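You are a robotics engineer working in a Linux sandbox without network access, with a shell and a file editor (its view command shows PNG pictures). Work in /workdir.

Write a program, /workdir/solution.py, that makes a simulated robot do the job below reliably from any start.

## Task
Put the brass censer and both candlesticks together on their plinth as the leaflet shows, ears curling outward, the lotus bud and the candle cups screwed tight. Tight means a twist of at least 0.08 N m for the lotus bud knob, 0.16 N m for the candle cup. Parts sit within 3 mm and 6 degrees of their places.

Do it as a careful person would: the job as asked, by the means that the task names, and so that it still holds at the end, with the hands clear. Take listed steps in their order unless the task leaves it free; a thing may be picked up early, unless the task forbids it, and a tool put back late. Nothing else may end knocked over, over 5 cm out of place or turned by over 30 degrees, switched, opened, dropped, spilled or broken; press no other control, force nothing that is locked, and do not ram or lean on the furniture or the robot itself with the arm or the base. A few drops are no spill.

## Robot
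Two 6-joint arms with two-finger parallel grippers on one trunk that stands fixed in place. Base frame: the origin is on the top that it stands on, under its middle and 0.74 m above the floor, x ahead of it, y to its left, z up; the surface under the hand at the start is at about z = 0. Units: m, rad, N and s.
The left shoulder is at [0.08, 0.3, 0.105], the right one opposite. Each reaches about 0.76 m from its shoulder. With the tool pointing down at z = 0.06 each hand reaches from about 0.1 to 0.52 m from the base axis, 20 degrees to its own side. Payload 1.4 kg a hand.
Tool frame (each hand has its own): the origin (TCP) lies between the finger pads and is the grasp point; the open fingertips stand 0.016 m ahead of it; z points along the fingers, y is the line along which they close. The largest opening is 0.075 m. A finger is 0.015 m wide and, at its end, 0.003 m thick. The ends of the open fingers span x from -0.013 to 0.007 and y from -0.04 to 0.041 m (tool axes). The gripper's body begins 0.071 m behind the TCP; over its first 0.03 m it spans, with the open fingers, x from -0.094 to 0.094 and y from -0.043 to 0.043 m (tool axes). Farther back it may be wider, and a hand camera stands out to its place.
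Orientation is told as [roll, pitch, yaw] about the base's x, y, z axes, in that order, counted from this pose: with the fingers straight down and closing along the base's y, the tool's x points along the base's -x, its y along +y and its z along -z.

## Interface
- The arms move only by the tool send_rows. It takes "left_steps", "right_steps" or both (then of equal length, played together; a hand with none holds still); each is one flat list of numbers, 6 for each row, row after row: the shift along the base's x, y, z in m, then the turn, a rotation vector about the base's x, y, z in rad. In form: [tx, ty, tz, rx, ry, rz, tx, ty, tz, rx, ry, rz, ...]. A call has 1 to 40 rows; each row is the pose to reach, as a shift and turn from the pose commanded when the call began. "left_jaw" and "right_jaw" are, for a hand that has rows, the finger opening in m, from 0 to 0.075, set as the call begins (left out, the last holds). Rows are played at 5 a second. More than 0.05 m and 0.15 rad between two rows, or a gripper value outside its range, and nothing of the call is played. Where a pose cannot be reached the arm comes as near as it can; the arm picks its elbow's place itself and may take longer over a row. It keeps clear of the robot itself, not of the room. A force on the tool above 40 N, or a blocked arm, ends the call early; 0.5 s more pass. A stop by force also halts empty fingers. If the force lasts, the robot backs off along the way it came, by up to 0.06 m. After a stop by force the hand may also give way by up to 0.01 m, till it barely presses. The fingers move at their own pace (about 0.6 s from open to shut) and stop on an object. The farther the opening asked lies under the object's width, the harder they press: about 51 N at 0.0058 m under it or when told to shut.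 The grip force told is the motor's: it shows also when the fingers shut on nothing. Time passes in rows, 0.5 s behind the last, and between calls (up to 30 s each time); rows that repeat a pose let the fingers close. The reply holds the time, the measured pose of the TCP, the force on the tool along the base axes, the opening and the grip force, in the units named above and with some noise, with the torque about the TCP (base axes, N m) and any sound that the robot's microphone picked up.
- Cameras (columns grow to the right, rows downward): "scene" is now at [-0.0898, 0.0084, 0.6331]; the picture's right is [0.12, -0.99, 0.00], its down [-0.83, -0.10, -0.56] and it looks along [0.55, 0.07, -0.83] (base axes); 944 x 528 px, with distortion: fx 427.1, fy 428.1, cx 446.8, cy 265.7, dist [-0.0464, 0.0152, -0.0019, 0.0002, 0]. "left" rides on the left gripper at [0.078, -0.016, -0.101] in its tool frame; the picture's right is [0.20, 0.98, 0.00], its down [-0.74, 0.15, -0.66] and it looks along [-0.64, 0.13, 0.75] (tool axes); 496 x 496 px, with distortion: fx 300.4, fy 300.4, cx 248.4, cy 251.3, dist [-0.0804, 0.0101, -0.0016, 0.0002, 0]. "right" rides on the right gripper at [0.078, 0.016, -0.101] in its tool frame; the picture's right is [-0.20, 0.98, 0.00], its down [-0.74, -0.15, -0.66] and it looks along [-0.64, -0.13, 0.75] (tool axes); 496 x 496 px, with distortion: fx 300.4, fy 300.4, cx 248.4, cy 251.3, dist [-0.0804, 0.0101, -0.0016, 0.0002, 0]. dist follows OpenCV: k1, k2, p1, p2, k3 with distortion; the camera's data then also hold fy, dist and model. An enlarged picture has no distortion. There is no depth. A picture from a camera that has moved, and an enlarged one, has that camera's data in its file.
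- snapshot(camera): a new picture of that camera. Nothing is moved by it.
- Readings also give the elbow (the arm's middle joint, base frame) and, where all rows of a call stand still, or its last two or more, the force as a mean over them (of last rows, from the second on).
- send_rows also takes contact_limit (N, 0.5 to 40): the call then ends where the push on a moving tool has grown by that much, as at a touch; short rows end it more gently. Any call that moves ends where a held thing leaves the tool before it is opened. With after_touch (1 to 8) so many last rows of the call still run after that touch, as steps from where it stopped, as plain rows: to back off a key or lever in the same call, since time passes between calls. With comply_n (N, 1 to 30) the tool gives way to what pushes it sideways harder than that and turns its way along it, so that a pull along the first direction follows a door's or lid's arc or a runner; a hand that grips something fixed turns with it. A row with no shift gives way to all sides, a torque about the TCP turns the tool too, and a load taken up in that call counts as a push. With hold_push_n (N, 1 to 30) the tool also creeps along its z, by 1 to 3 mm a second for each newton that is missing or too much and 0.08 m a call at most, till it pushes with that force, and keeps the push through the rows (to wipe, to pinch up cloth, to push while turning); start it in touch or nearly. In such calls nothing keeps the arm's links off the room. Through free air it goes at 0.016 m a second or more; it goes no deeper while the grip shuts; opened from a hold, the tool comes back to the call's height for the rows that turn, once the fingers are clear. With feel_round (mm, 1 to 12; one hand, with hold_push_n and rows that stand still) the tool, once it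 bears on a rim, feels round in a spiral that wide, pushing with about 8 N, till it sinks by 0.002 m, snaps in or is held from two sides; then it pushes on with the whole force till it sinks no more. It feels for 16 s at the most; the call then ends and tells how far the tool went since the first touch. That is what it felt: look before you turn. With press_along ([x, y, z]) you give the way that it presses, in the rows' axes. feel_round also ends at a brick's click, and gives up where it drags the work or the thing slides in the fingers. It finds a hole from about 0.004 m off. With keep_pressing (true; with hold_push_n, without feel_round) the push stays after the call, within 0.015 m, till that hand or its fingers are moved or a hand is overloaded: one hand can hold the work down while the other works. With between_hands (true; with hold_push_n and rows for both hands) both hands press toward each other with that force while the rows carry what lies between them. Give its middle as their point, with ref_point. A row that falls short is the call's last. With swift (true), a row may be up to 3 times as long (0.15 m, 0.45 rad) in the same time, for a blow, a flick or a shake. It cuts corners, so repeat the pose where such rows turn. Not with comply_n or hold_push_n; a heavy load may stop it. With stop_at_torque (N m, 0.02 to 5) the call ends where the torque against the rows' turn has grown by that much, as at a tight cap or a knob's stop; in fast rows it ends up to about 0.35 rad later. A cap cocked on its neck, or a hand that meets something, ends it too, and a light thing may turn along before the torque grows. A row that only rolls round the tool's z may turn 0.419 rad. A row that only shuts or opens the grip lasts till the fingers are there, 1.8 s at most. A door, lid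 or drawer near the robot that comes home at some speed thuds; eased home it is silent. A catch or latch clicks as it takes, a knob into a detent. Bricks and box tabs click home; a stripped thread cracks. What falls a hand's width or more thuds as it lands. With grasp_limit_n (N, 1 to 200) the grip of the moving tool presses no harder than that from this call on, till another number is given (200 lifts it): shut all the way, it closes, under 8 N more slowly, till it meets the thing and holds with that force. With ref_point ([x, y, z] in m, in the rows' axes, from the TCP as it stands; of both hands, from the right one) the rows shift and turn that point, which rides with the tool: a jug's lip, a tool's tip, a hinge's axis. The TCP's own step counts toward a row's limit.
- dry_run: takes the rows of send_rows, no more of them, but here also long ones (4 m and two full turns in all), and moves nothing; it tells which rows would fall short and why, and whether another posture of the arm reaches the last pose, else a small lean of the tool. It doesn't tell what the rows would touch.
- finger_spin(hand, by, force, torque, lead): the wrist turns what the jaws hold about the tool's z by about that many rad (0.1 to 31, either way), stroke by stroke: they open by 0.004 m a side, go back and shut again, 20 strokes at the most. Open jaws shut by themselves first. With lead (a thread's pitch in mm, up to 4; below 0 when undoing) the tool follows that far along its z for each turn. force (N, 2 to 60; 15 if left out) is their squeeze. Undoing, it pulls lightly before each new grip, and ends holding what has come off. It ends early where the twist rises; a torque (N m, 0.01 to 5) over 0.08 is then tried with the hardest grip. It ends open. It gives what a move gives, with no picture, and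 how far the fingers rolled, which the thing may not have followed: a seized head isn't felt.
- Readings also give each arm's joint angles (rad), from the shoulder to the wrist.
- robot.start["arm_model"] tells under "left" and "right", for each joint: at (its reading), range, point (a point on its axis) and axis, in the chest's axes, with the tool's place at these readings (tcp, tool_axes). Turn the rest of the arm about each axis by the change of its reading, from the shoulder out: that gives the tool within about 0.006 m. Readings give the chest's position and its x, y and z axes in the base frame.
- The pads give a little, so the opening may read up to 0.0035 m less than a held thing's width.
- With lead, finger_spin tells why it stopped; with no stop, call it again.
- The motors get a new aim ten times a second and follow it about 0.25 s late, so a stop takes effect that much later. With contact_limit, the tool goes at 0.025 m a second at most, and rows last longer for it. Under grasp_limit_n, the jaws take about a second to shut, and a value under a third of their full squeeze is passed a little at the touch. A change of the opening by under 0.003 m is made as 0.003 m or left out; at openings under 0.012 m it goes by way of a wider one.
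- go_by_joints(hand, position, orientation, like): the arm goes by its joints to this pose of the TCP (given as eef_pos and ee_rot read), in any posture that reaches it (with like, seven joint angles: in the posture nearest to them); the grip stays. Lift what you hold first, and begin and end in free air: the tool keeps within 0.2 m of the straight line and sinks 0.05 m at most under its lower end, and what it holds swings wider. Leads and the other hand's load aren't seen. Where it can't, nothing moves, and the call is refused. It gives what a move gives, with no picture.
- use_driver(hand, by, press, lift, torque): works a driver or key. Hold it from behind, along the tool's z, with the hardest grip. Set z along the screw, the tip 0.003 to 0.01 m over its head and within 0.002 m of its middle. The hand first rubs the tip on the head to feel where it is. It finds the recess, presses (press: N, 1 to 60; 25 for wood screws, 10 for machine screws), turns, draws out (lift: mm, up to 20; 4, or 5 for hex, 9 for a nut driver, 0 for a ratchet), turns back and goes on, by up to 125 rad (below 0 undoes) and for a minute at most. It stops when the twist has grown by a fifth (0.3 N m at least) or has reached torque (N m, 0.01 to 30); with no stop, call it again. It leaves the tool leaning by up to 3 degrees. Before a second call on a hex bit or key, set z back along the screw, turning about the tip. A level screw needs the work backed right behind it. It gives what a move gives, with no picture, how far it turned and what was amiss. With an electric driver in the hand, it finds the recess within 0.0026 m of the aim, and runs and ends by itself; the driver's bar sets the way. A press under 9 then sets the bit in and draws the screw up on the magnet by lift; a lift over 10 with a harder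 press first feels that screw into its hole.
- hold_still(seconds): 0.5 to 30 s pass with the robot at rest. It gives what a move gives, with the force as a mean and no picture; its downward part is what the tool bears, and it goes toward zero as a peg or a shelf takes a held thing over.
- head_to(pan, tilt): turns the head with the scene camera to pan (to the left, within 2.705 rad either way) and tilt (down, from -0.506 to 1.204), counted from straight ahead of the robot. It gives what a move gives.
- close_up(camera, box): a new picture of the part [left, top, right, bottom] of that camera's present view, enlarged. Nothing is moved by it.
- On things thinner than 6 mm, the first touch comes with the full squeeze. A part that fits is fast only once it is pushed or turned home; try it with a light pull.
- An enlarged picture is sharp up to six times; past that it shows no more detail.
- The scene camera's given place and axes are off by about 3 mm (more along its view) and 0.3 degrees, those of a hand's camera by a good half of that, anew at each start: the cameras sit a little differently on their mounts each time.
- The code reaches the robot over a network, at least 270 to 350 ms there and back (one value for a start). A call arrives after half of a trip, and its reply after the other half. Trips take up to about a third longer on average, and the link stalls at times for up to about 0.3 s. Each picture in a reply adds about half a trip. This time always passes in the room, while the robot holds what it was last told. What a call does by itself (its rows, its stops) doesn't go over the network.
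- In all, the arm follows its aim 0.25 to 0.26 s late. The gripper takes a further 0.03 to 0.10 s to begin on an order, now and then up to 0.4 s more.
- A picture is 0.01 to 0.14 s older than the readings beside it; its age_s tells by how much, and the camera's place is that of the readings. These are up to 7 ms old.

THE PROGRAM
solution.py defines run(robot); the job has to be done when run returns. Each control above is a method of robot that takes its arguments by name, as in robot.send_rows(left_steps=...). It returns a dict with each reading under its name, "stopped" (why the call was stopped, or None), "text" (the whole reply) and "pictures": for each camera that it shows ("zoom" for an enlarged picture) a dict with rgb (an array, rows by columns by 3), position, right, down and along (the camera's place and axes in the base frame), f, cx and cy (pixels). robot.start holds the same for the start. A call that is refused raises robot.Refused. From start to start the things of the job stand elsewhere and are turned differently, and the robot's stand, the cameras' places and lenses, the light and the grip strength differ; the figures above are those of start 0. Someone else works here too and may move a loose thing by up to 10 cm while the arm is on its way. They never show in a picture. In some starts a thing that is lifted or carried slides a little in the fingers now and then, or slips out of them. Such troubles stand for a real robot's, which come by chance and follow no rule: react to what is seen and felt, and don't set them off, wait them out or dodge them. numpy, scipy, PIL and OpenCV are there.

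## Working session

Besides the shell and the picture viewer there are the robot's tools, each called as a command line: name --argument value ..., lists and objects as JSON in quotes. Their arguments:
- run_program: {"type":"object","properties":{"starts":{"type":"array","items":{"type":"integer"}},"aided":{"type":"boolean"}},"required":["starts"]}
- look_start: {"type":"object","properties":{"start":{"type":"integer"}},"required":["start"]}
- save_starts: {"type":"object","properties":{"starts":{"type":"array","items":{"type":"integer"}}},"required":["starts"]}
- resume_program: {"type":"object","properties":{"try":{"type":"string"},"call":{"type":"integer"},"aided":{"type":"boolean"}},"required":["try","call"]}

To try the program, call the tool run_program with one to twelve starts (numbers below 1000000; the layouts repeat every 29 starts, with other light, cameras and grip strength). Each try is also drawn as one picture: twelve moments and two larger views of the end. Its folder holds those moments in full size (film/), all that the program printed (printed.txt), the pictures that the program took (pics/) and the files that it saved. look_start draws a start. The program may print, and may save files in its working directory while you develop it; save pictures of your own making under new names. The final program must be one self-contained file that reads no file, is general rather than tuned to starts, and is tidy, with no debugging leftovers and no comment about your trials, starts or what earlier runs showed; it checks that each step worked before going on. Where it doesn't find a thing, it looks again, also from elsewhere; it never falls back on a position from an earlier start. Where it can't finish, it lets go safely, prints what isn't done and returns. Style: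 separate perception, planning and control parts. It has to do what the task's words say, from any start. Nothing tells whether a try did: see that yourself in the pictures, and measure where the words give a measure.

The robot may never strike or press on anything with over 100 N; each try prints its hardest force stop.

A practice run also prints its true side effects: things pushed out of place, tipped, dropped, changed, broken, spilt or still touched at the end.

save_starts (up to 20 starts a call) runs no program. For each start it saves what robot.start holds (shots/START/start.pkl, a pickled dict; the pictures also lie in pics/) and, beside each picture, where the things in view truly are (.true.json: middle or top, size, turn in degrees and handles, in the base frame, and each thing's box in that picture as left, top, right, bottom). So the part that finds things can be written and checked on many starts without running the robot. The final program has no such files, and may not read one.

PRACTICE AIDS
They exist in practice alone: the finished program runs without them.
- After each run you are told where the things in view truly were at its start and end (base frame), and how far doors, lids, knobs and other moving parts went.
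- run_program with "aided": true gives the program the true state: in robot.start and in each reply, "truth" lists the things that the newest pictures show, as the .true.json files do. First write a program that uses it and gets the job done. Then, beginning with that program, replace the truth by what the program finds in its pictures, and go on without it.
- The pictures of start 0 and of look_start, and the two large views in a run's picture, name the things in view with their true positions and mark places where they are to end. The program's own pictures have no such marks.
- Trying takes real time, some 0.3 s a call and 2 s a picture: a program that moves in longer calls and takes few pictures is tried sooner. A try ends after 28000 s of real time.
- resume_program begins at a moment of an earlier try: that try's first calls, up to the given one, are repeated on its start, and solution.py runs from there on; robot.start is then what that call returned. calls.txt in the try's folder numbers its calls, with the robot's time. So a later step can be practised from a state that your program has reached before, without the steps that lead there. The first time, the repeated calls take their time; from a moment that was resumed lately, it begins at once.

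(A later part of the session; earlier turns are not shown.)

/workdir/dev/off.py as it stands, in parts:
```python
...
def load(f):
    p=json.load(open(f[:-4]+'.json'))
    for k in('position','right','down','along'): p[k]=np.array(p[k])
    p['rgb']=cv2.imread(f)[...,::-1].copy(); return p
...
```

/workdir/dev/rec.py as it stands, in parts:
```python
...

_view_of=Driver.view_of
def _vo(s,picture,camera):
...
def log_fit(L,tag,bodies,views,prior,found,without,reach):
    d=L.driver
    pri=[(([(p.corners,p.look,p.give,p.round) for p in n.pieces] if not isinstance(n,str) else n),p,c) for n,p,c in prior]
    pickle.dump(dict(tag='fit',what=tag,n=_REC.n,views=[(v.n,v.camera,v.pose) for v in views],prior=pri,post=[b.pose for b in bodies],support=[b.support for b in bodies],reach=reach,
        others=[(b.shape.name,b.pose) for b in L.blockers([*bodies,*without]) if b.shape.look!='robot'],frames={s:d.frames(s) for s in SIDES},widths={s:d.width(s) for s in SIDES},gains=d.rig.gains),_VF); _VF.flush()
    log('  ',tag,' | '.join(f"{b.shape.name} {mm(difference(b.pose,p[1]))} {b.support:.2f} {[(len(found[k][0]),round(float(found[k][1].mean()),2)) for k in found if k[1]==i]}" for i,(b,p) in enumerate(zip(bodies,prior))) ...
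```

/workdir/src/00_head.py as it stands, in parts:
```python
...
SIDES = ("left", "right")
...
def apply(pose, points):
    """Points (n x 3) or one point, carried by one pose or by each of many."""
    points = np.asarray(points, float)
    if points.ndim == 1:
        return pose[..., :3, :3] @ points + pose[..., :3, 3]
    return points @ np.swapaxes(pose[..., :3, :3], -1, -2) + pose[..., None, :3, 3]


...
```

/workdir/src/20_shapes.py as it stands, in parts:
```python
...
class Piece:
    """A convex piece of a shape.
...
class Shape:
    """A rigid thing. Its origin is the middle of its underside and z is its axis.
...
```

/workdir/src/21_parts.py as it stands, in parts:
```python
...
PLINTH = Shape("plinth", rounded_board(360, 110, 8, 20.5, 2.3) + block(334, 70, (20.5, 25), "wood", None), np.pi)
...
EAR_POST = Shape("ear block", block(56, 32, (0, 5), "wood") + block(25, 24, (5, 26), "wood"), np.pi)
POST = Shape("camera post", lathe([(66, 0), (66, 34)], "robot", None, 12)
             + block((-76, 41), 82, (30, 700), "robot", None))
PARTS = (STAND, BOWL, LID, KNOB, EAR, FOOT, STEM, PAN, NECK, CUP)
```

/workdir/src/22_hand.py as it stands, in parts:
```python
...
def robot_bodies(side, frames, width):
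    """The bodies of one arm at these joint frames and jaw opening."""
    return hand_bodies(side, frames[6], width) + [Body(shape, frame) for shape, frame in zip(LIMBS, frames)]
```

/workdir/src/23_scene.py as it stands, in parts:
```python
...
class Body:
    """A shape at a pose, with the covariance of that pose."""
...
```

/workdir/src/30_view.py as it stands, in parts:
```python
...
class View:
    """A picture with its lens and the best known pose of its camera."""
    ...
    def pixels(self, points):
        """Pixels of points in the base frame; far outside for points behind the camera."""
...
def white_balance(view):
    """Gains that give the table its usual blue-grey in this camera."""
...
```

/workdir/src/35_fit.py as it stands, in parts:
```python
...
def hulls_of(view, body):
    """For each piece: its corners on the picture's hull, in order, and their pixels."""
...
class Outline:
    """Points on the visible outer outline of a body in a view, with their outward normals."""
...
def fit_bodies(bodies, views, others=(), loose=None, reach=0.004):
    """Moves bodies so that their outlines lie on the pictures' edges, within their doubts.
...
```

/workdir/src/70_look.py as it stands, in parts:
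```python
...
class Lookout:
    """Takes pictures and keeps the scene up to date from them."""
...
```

```bash
cd /workdir && cut -c1-260 runs/017_start0/log.txt; echo; cut -c1-260 runs/017_start1/log.txt; ls runs/017_start0 runs/017_start0/pics | head -30
```

```text
[65 108s] cal [284 351 299 343 240 143  92 171 239  96 248  82 197 193 127 157 192  83  41 111  90  20  94  72 122 169 205  80  39]
[67 116s]   scan scene []
[68 116s]   blob scene [0.43  0.455 0.02 ] 0.048 ('drip pan', array([0.4441, 0.467 , 0.0004]), 0.88, 0)
[69 116s]   blob scene [ 0.412 -0.411  0.02 ] 0.047 ('drip pan', array([ 0.427 , -0.4215,  0.0005]), 0.85, 0)
[70 116s]   blob scene [0.324 0.223 0.02 ] 0.047 ('censer stand', array([ 0.3349,  0.2279, -0.0004]), 0.88, 0)
[71 116s]   blob scene [ 0.281 -0.292  0.02 ] 0.033 ('censer lid', array([ 0.2874, -0.2964,  0.001 ]), 0.85, 0)
[72 116s]   blob scene [0.355 0.329 0.02 ] 0.034 ('candlestick foot', array([0.3658, 0.3387, 0.0002]), 0.85, 0)
[73 116s]   blob scene [0.412 0.119 0.02 ] 0.031 ('candlestick foot', array([0.4241, 0.1227, 0.0006]), 0.85, 0)
[74 116s]   blob scene [0.185 0.213 0.02 ] 0.022 ('candle cup', array([0.1831, 0.2091, 0.    ]), 0.71, 1)
[75 116s]   blob scene [ 0.262 -0.186  0.02 ] 0.032 ('censer ear', array([ 0.286 , -0.1625,  0.0056]), 0.81, 3)
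[76 116s]   blob scene [ 0.42  -0.199  0.02 ] 0.025 ('candle cup', array([ 0.421 , -0.1968,  0.0002]), 0.73, 0)
[77 116s]   blob scene [ 0.47  -0.307  0.02 ] 0.027 ('plain neck', array([ 0.4722, -0.3067,  0.0003]), 0.89, 0)
[78 116s]   blob scene [ 0.519 -0.252  0.02 ] 0.022 ('lotus bud', array([ 0.522 , -0.2379,  0.0106]), 0.81, 83)
[79 116s]   blob scene [ 0.278 -0.204  0.02 ] 0.017 ('censer ear', array([ 0.241 , -0.163 ,  0.0046]), 0.79, 4)
[81 127s]   scan scene []
[82 127s]   blob scene [0.126 0.533 0.02 ] 0.043 None
[84 131s]   scan scene []
[88 142s]   scan scene []
[89 142s]   blob scene [0.27  0.538 0.02 ] 0.038 ('fluted stem', array([0.2664, 0.5336, 0.0005]), 0.86, 0)
[90 142s]   blob scene [0.22  0.461 0.02 ] 0.03 ('plain neck', array([0.2199, 0.4604, 0.0007]), 0.89, 0)
[91 142s]   blob scene [0.187 0.517 0.02 ] 0.032 None
[93 146s]   scan scene []
[95 149s]   scan scene []
[98 158s]   scan left []
[99 158s]   blob left [0.152 0.569 0.02 ] 0.016 None
[101 162s]   scan left []
[102 162s]   blob left [0.147 0.533 0.02 ] 0.06 None
[103 162s]   blob left [0.145 0.572 0.02 ] 0.013 None
[105 166s]   scan left []
[106 166s]   blob left [0.167 0.548 0.02 ] 0.05 None
[108 170s]   scan left []
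[110 172s]   scan left [(' bud', 0.35, 0.0)]
[113 180s]   scan right []
[115 182s]   scan right []
[117 185s]   scan right [(' bud', 1.0, 0.71)]
[119 188s]   scan right [(' bud', 1.0, 0.71)]
[121 191s]   scan right [(' pan', 1.0, 0.7), (' bud', 1.0, 0.71)]
[121 191s] level [ 0.   0.  -3.3  0.2 -0.2  0. ] rest [ 0.1  0.6  0.1 -5.9 -5.6 -0.9  1.9  0.2 -0.3 -3.8] [0.9 1.  0.6 2.6 1.7 0.7 0.7 0.5 0.6 3. ]
[124 191s]    plinth plinth [ 2.3  0.  -2.9 -0.1 -0.   0.4] 0.88 [(126, 0.88), (96, 0.89), (102, 0.88)]
[124 191s] CHECKPOINT 124 survey
[124 191s] LEAFLET [(array([0.606, 0.1  , 0.   ]), 0, array([-0.096, -0.225,  0.   ]), array([0.165, 0.221, 0.285]))] MISSING ['censer bowl', 'fluted stem'] cpu 15.250626651
[133 205s] RSS 248384

[65 110s] cal [315 357 306 377 235 121  31 152 134   1 112 122 112 163 213  38   2 234 150 219 225 170 275  54 213 223  98 259 222]
[67 118s]   scan scene []
[68 118s]   blob scene [0.263 0.162 0.02 ] 0.069 ('censer bowl', array([0.2501, 0.1555, 0.0005]), 0.85, 0)
[69 118s]   blob scene [ 0.408 -0.462  0.02 ] 0.049 ('drip pan', array([ 0.4223, -0.474 ,  0.0007]), 0.87, 0)
[70 118s]   blob scene [ 0.314 -0.456  0.02 ] 0.073 ('censer ear', array([ 0.3127, -0.4108,  0.006 ]), 0.87, 3)
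[71 118s]   blob scene [ 0.448 -0.14   0.02 ] 0.05 ('censer stand', array([ 0.4567, -0.1426, -0.0001]), 0.87, 0)
[72 118s]   blob scene [0.382 0.125 0.02 ] 0.042 ('drip pan', array([0.3959, 0.1289, 0.0012]), 0.88, 1)
[73 118s]   blob scene [0.434 0.245 0.02 ] 0.033 ('candlestick foot', array([ 0.4465,  0.2517, -0.0001]), 0.85, 0)
[74 118s]   blob scene [ 0.445 -0.243  0.02 ] 0.033 ('candlestick foot', array([ 0.4573, -0.2503,  0.0003]), 0.85, 0)
[75 118s]   blob scene [0.183 0.289 0.02 ] 0.026 ('fluted stem', array([0.181 , 0.2855, 0.0004]), 0.78, 0)
[76 118s]   blob scene [ 0.328 -0.568  0.02 ] 0.032 ('plain neck', array([ 0.3289, -0.5697,  0.0004]), 0.76, 0)
[77 118s]   blob scene [0.261 0.268 0.02 ] 0.024 ('candle cup', array([0.2609, 0.2657, 0.0002]), 0.71, 0)
[78 118s]   blob scene [0.517 0.142 0.02 ] 0.026 ('plain neck', array([0.5189, 0.1421, 0.0002]), 0.88, 0)
[80 128s]   scan scene []
[82 132s]   scan scene []
[83 132s]   blob scene [ 0.305 -0.457  0.02 ] 0.052 ('censer ear', array([ 0.2676, -0.4079,  0.0054]), 0.77, 3)
[84 132s]   blob scene [ 0.338 -0.494  0.02 ] 0.017 None
[88 144s]   scan scene []
[89 144s]   blob scene [ 0.176 -0.639  0.02 ] 0.045 ('fluted stem', array([ 0.1627, -0.6233,  0.0004]), np.float64(0.72), 0)
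[90 144s]   blob scene [ 0.337 -0.501  0.02 ] 0.031 ('candle cup', array([ 0.3305, -0.4967,  0.0007]), 0.8, 0)
[91 144s]   blob scene [ 0.174 -0.514  0.02 ] 0.023 ('lotus bud', array([ 0.1774, -0.5262,  0.0152]), 0.83, 84)
[93 149s]   scan scene []
[95 152s]   scan scene []
[98 162s]   scan left []
[100 164s]   scan left []
[102 167s]   scan left []
[104 170s]   scan left [('neck', 0.75, 0.72)]
[106 173s]   scan left [('neck', 0.83, 0.61), ('neck', 1.0, 0.74), (' cup', 0.38, 0.7)]
[109 180s]   scan right []
[111 183s]   scan right [(' bud', 0.38, 0.74)]
[113 186s]   scan right []
[115 188s]   scan right []
[117 191s]   scan right [('neck', 1.0, 0.66)]
[117 191s] level [ 0.   0.  -0.2  0.1 -0.   0. ] rest [-1.5  0.3  0.1  1.4 -1.4 -0.8  2.4  0.2 -0.3  0.4 -0.3] [2.1 0.9 0.7 0.6 0.6 0.6 3.3 2.6 3.3 0.9 2.8]
[120 191s]    plinth plinth [ 3.9  1.4 -0.6 -0.1  0.1 -0.2] 0.89 [(120, 0.88), (97, 0.89), (110, 0.89)]
[120 191s] CHECKPOINT 120 survey
[120 191s] LEAFLET [(array([ 0.62 , -0.128,  0.   ]), 0, array([-0.093, -0.225,  0.   ]), array([0.167, 0.224, 0.285]))] MISSING ['censer lid'] cpu 14.090085937000001
[129 205s] RSS 248188
runs/017_start0:
calls.txt
ck_124.pkl
film
film.png
log.txt
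pics
printed.txt
rec.pkl
solution.py
truth.pkl
views.pkl

runs/017_start0/pics:
000_left.json
000_left.png
000_right.json
000_right.png
000_scene.json
000_scene.png
010_scene.json
010_scene.png
012_scene.json
012_scene.png
014_scene.json
014_scene.png
016_scene.json
016_scene.png
017_zoom.json
017_zoom.png
```

```bash
cd /workdir && cat > dev/mont.py <<'E'
import sys,cv2,numpy as np,glob
# mont.py out rundir W cols n1 n2 ...
out,run,W,cols=sys.argv[1],sys.argv[2],int(sys.argv[3]),int(sys.argv[4])
ims=[]
for n in sys.argv[5:]:
    r=run
    if ':' in n: r,n=n.split(':')
    f=sorted(glob.glob(f'/workdir/runs/{r}/pics/{int(n):03d}_*.png'))
    if not f: print('no',n); continue
    im=cv2.imread(f[0]); s=W/im.shape[1]; im=cv2.resize(im,None,fx=s,fy=s,interpolation=cv2.INTER_AREA)
    cv2.putText(im,f[0].split('/')[-3][4:]+' '+n,(4,16),0,0.5,(0,0,255),2); ims.append(im)
rows=[]
for i in range(0,len(ims),cols):
    r=ims[i:i+cols]; H=max(x.shape[0] for x in r)
    row=np.hstack([np.pad(x,((0,H-x.shape[0]),(0,0),(0,0))) for x in r]); rows.append(np.pad(row,((0,0),(0,W*cols-row.shape[1]+2),(0,0))))
cv2.imwrite(out,np.vstack(rows))
E
python3 dev/mont.py /tmp/m.png 017_start0 700 2 81 88 82 91 017_start1:84 017_start1:88
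```

```text
no 81
no 82
```

View /tmp/m.png

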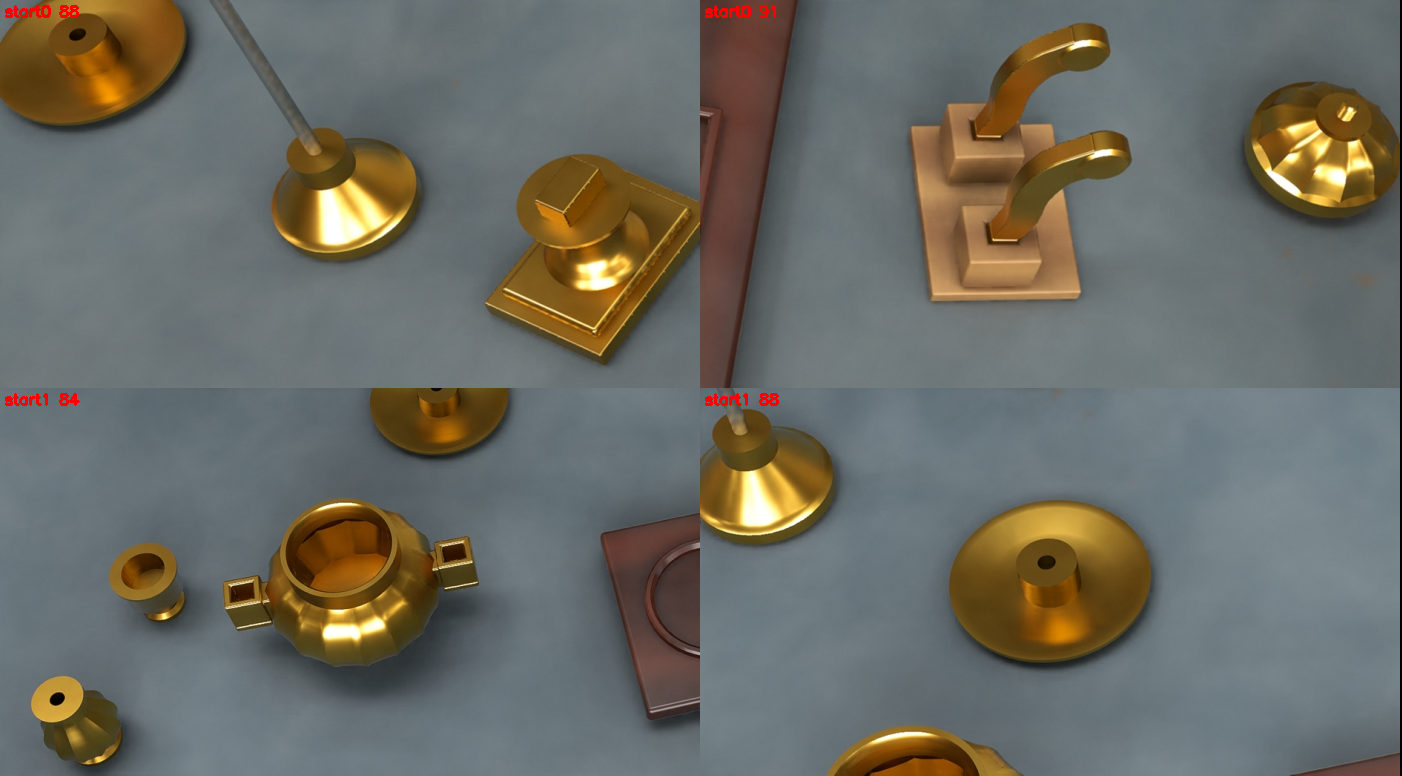

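```bash
cd /workdir && cat dev/ofl.py; sed -n 60,70p runs/017_start0/calls.txt | cut -c1-150; ls runs/017_start0/pics | tail -5; cat runs/017_start0/pics/088_zoom.json | head -c 600
```

```text
import sys,glob,pickle,time,json,os
sys.path.insert(0,"/workdir/dev")
for f in sorted(glob.glob('/workdir/src/[0-8]*.py')): exec(compile(open(f).read(),f,'exec'))
from off import load,montage,things
np.set_printoptions(precision=4,suppress=True,linewidth=220)
def loadall(f):
    o=[]
    with open(f,'rb') as h:
        while True:
            try: o.append(pickle.load(h))
            except EOFError: return o
def rundir(r):
    return r if '/' in r else glob.glob(f'/workdir/runs/{r}')[0]
def picfiles(run):
    rec=loadall(run+'/rec.pkl'); fs=sorted(glob.glob(run+'/pics/*.png'),key=lambda f:int(os.path.basename(f).split('_')[0])); n=sum(r['npic'] for r in rec)
    fs=[f for f in fs if not os.path.basename(f).startswith('000_')]; M={};k=0
    for r in rec:
        if r['npic'] and k<len(fs): M[r['n']]=fs[k]
        k+=r['npic']
    return M
def kept(run,tags=None):
    run=rundir(run); M=picfiles(run); o=[]
    for k in loadall(run+'/views.pkl'):
        if k['tag']=='cal' or (tags and k['tag'] not in tags) or k['n'] not in M: continue
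        v=View(load(M[k['n']]),k['camera'],k['pose'],k['q'],k['lag']); v.info=k; v.tag=k['tag']; o.append(v)
    return o
def upright(v,im=None):
    im=v.rgb if im is None else im
    return im if v.camera=='scene' else im[::-1,::-1]
def label(im,t):
    im=np.ascontiguousarray(im); cv2.putText(im,str(t),(4,18),0,0.6,(0,255,0),2); return im
def ortho(v,T,xr,zr,s,grid=5,gam=0.7):
    xs=np.arange(xr[0],xr[1],1/s)*MM; zs=np.arange(zr[1],zr[0],-1/s)*MM
    X,Z=np.meshgrid(xs,zs); P=apply(T,np.stack([X,X*0,Z],-1).reshape(-1,3)); u=v.pixels(P).reshape(*X.shape,2).astype(np.float32)
    im=cv2.remap(v.rgb,u[...,0],u[...,1],cv2.INTER_CUBIC); im=(255*(im/255.)**gam).astype(np.uint8); g=im.copy()
    for k in range(-200,200,grid):
        x=int((k-xr[0])*s); y=int((zr[1]-k)*s); cv2.line(g,(x,0),(x,3000),(0,255,255),1); cv2.line(g,(0,y),(3000,y),(0,255,255),1)
    im=cv2.addWeighted(im,0.7,g,0.3,0)
    for k in range(-200,200,grid*2):
        x=int((k-xr[0])*s); y=int((zr[1]-k)*s); cv2.putText(im,str(k),(x-6,12),0,0.45,(255,0,0),1); cv2.putText(im,str(k),(2,y+4),0,0.45,(255,0,0),1)
    return im
def facing(v,c):
    d=np.array(c[:2])-v.pose[:2,3]; return standing(c[0],c[1],0,np.arctan2(d[1],d[0])-np.pi/2)
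def overlay(v,bodies,found=None,vi=0,crop=True,size=330,gam=0.75):
    P=np.concatenate([v.pixels(b.box) for b in bodies]); lo=np.clip(P.min(0)-8,0,v.size); hi=np.clip(P.max(0)+8,0,v.size)
    if not crop: lo,hi=np.zeros(2),v.size
    s=size/max((hi-lo).max(),10); im=cv2.warpAffine(v.rgb,np.array([[s,0,-lo[0]*s],[0,s,-lo[1]*s]]),(size,size),flags=cv2.INTER_CUBIC); im=(255*(im/255.)**gam).astype(np.uint8)
    for bi,b in enumerate(bodies):
        if found is not None:
            if (vi,bi) not in found: continue
            o,t,_=found[vi,bi]
        else: o=Outline(v,b); t=np.ones(len(o))
        for u,k in zip(v.pixels(apply(b.pose,o.points)),t): cv2.circle(im,tuple(int(a) for a in (u-lo)*s*16),14,(0,255,0) if k>0.5 else (255,0,0),-1,cv2.LINE_AA,4)
    return np.ascontiguousarray(upright(v,im))
if os.path.exists('/tmp/a.png'): os.remove('/tmp/a.png')
def wire(v,bodies,im=None,col=(0,255,0)):
    im=np.ascontiguousarray((255*(v.rgb/255.)**0.7).astype(np.uint8)) if im is None else im
    for b in bodies:
        for o,P in hulls_of(v,b):
            if len(P)>2: cv2.polylines(im,[np.round(P*16).astype(np.int32)],True,col,1,cv2.LINE_AA,4)
    return im
def calibrated(run):
    c=pickle.load(open(rundir(run)+'/cal.pkl','rb')); A={s:Arm(s) for s in SIDES}
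    for s in SIDES: A[s].set_errors(c['errors'][s])
    return A
def job_of(run,n,*files):
    import builtins
    src=open('/workdir/dev/rec.py').read(); src=src[src.index('import io'):]
    g=globals(); g.setdefault('_REC',None); g.setdefault('log',print); g.setdefault('keep',lambda*a,**k:None); g.setdefault('Recorder',type('R',(),{})); exec(src,g)
    for f in files: exec(open('/workdir/'+f).read(),g)
    return restore(run,n)
def shapes(): return {s.name:s for s in list(PARTS)+[PLINTH,EAR_POST,POST]}
def looks(run,tags=None):
    V=kept(run,tags); G=[]
    for v in V:
        if 'prior' not in v.info: continue
        if G and all(np.allclose(a[1],b[1]) for a,b in zip(G[-1][0].info['post'],v.info['post'])) and G[-1][0].tag==v.tag and v.info['n']==G[-1][0].info['n']: G[-1].append(v)
        else: G.append([v])
    M=picfiles(rundir(run))
    for g in G:
        ns=[n for n in sorted(M) if n<=g[0].info['n']]
        zs=[n for n in ns if M[n].endswith('zoom.png')][-len(g):]
        for k,(v,n) in enumerate(zip(g,zs)):
            w=View(load(M[n]),v.camera,v.pose,v.q,v.lag); w.info=v.info; w.tag=v.tag; g[k]=w
    return G
def replay(g,A,refit=True,**kw):
    S=shapes(); i=g[0].info; B=[Body(S[n],p,c) for n,p,c in i['prior']]
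    O=[Body(S[n],p) for n,p in i['others'] if n in S and n!='camera post']
    for s in SIDES: O+=robot_bodies(s,A[s].true_frames(i['qs'][s]),i['width'] if s==i['side'] else 0.075)
    for v in g: v.pose=v.info['told']
    found,_=fit_bodies(B,g,O,[spread(.7,.7,.7,.03,.03,.03) if v.camera=='scene' else spread(.05,.05,.05,.01,.01,.01) for v in g],**kw)
    return B,O,found
60 97.2 s snapshot
61 100.6 s send_rows
62 100.9 s snapshot
63 103.5 s send_rows
64 103.8 s snapshot
65 108.5 s send_rows
66 116.3 s head_to
67 116.6 s snapshot
68 117.4 s close_up
69 118.2 s close_up
70 118.8 s close_up
151_scene.png
153_scene.json
153_scene.png
155_scene.json
155_scene.png
{"position": [-0.0937, -0.0001, 0.6282], "right": [-0.0016, -1.0, 0.0], "down": [-0.8683, 0.0014, -0.496], "along": [0.496, -0.0008, -0.8683], "f": 2509.7, "cx": 1581.6, "cy": 561.4, "age_s": 0.05}
```

```bash
cd /workdir && cat dev/off.py | head -30; cat > dev/ofl.py <<'E'
import sys,glob,pickle,time,json,os,functools
sys.path.insert(0,"/workdir/dev")
for f in sorted(glob.glob('/workdir/src/[0-8]*.py')): exec(compile(open(f).read(),f,'exec'))
from off import load
np.set_printoptions(precision=4,suppress=True,linewidth=220)
_REC=None
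def log(*a): print('  LOG',*a)
def keep(*a,**k): pass
def log_fit(*a,**k): pass
def checkpoint_(*a): pass
class Recorder: pass
_src=open('/workdir/dev/rec.py').read(); exec(_src[_src.index('import io'):_src.index('_view_of=')])
def loadall(f):
    o=[]
    with open(f,'rb') as h:
        while True:
            try: o.append(pickle.load(h))
            except (EOFError,pickle.UnpicklingError): return o
def rundir(r):
    return r if '/' in r else sorted(glob.glob(f'/workdir/runs/{r}'))[-1]
@functools.cache
def recs(run): return loadall(rundir(run)+'/rec.pkl')
@functools.cache
def picfiles(run):
    run=rundir(run); rec=recs(run); fs=sorted(glob.glob(run+'/pics/*.png'),key=lambda f:int(os.path.basename(f).split('_')[0]))
    fs=[f for f in fs if not os.path.basename(f).startswith('000_')]; M={};k=0
    for r in rec:
        if r['npic'] and k<len(fs): M[r['n']]=fs[k]
        k+=r['npic']
    return M
@functools.cache
def gains(run):
    return {c:white_balance(View(load(rundir(run)+f'/pics/000_{c}.png'),c)) for c in('scene','left','right')}
def view_at(run,n,camera,pose):
    v=View(load(picfiles(run)[n]),camera,pose); v.rgb=cv2.transform(v.rgb,np.diag(gains(run)[camera])); v.n=n; return v
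@functools.cache
def records(run): return loadall(rundir(run)+'/views.pkl')
def kept(run,n):
    k=[k for k in records(run) if k['tag']!='fit' and k['n']==n][0]; v=view_at(run,n,k['camera'],k['pose']); v.info=k; return v
def shapes(): return {s.name:s for s in list(PARTS)+[PLINTH,EAR_POST,POST]}
def fits(run,what=None): return [k for k in records(run) if k['tag']=='fit' and (what is None or k['what'] in what)]
def shape_of(n): return shapes()[n] if isinstance(n,str) else Shape('stack',[Piece(*p) for p in n])
def setup(run,k):
    S=shapes(); V=[view_at(run,*v) for v in k['views']]; B=[Body(shape_of(n),p,c) for n,p,c in k['prior']]
    O=[Body(S[n],p) for n,p in k['others'] if n in S]
    for s in SIDES: O+=robot_bodies(s,k['frames'][s],k['widths'][s])
    return B,V,O
def replay(run,k):
    B,V,O=setup(run,k); found=fit_bodies(B,V,O,[Lookout.LOOSE[v.camera] for v in V],k['reach']); return B,V,O,found
def upright(v,im=None):
    im=v.rgb if im is None else im
    return im if v.camera=='scene' else im[::-1,::-1]
def label(im,t):
    im=np.ascontiguousarray(im); cv2.putText(im,str(t),(4,16),0,0.5,(0,255,0),2); return im
def overlay(v,bodies,found=None,vi=0,crop=False,size=400,gam=0.75):
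    P=np.concatenate([v.pixels(b.box) for b in bodies]); lo=np.clip(P.min(0)-8,0,v.size); hi=np.clip(P.max(0)+8,0,v.size)
    if not crop: lo,hi=np.zeros(2),v.size
    s=size/max((hi-lo).max(),10); im=cv2.warpAffine(v.rgb,np.array([[s,0,-lo[0]*s],[0,s,-lo[1]*s]]),(size,int((hi-lo)[1]*s)),flags=cv2.INTER_CUBIC); im=(255*(im/255.)**gam).astype(np.uint8)
    for bi,b in enumerate(bodies):
        if found is not None:
            if (vi,bi) not in found: continue
            o,t,_=found[vi,bi]
        else: o=Outline(v,b); t=np.ones(len(o))
        for u,k in zip(v.pixels(apply(b.pose,o.points)),t): cv2.circle(im,tuple(int(a) for a in (u-lo)*s*16),14,(0,255,0) if k>0.5 else (255,0,0),-1,cv2.LINE_AA,4)
    return np.ascontiguousarray(upright(v,im))
def wire(v,bodies,im=None,col=(0,255,0)):
    im=np.ascontiguousarray((255*(v.rgb/255.)**0.7).astype(np.uint8)) if im is None else im
    for b in bodies:
        for o,P in hulls_of(v,b):
            if len(P)>2: cv2.polylines(im,[np.round(P*16).astype(np.int32)],True,col,1,cv2.LINE_AA,4)
    return im
def sheet(ims,W=450,cols=3,out='/tmp/m.png'):
    ims=[cv2.resize(im,None,fx=W/im.shape[1],fy=W/im.shape[1],interpolation=cv2.INTER_AREA) for im in ims]; rows=[]
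    for i in range(0,len(ims),cols):
        r=ims[i:i+cols]; H=max(x.shape[0] for x in r); row=np.hstack([np.pad(x,((0,H-x.shape[0]),(0,0),(0,0))) for x in r]); rows.append(np.pad(row,((0,0),(0,W*cols-row.shape[1]+3),(0,0))))
    cv2.imwrite(out,np.vstack(rows)[...,::-1])
def raw(run,n):
    f=picfiles(run)[n]; im=cv2.imread(f)[...,::-1]; r=[r for r in recs(run) if r['n']==n][0]
    if r['args'].get('camera') in SIDES: im=im[::-1,::-1]
    return im
def show_fit(run,k,size=400,crop=False):
    B,V,O,found=replay(run,k); return [label(overlay(v,B,found,i,crop,size),f"{k['what']} {v.n} "+' '.join(f'{b.support:.2f}' for b in B)) for i,v in enumerate(V)]
E
cat > dev/mont.py <<'E'
exec(open('/workdir/dev/ofl.py').read())
# mont.py run W cols n1 fN(fit at call N) run:n ...
run,W,cols=sys.argv[1],int(sys.argv[2]),int(sys.argv[3]); ims=[]
for n in sys.argv[4:]:
    if ':' in n: run,n=n.split(':')
    if n[0] in 'fc':
        ks=[k for k in fits(run) if k['n']==int(n[1:])]; k=max(ks,key=lambda k:k['support'][0]); ims+=show_fit(run,k,W,n[0]=='c')
    else:
        im=raw(run,int(n)); ims.append(label(cv2.resize(im,None,fx=W/im.shape[1],fy=W/im.shape[1],interpolation=cv2.INTER_AREA),run[4:]+' '+n))
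sheet(ims,W,cols)
E
python3 dev/mont.py 017_start0 700 2 81 88 82 91 017_start1:84 88
```

```text
import json,glob,pickle,cv2,numpy as np,os,sys
sys.path.insert(0,'/workdir/dev')
from kin import *
np.set_printoptions(precision=4,suppress=True,linewidth=200)
def load(f):
    p=json.load(open(f[:-4]+'.json'))
    for k in('position','right','down','along'): p[k]=np.array(p[k])
    p['rgb']=cv2.imread(f)[...,::-1].copy(); return p
def project(pic,P):
    P=np.atleast_2d(P)-pic['position']; z=P@pic['along']; x=P@pic['right']/z; y=P@pic['down']/z
    if 'dist' in pic:
        k1,k2,p1,p2,k3=pic['dist']; r=x*x+y*y; f=1+k1*r+k2*r*r
        x,y=x*f+2*p1*x*y+p2*(r+2*x*x),y*f+p1*(r+2*y*y)+2*p2*x*y
    return np.c_[pic['cx']+pic['f']*x,pic['cy']+pic.get('fy',pic['f'])*y]
def montage(ims,cols,out,size=None):
    if size: ims=[cv2.resize(i,size,interpolation=cv2.INTER_AREA) for i in ims]
    H=max(i.shape[0] for i in ims); W=max(i.shape[1] for i in ims)
    ims=[np.pad(i,((0,H-i.shape[0]),(0,W-i.shape[1]),(0,0))) for i in ims]
    while len(ims)%cols: ims.append(ims[0]*0)
    cv2.imwrite(out,np.vstack([np.hstack(ims[i:i+cols]) for i in range(0,len(ims),cols)])[...,::-1])
def things(i):
    T={}
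    for c in ['scene','left','right']:
        for t in json.load(open(f'/workdir/shots/{i}/pics/000_{c}.true.json'))['things']: T[(t['name'],tuple(t['centre']))]=t
    return list(T.values())
```

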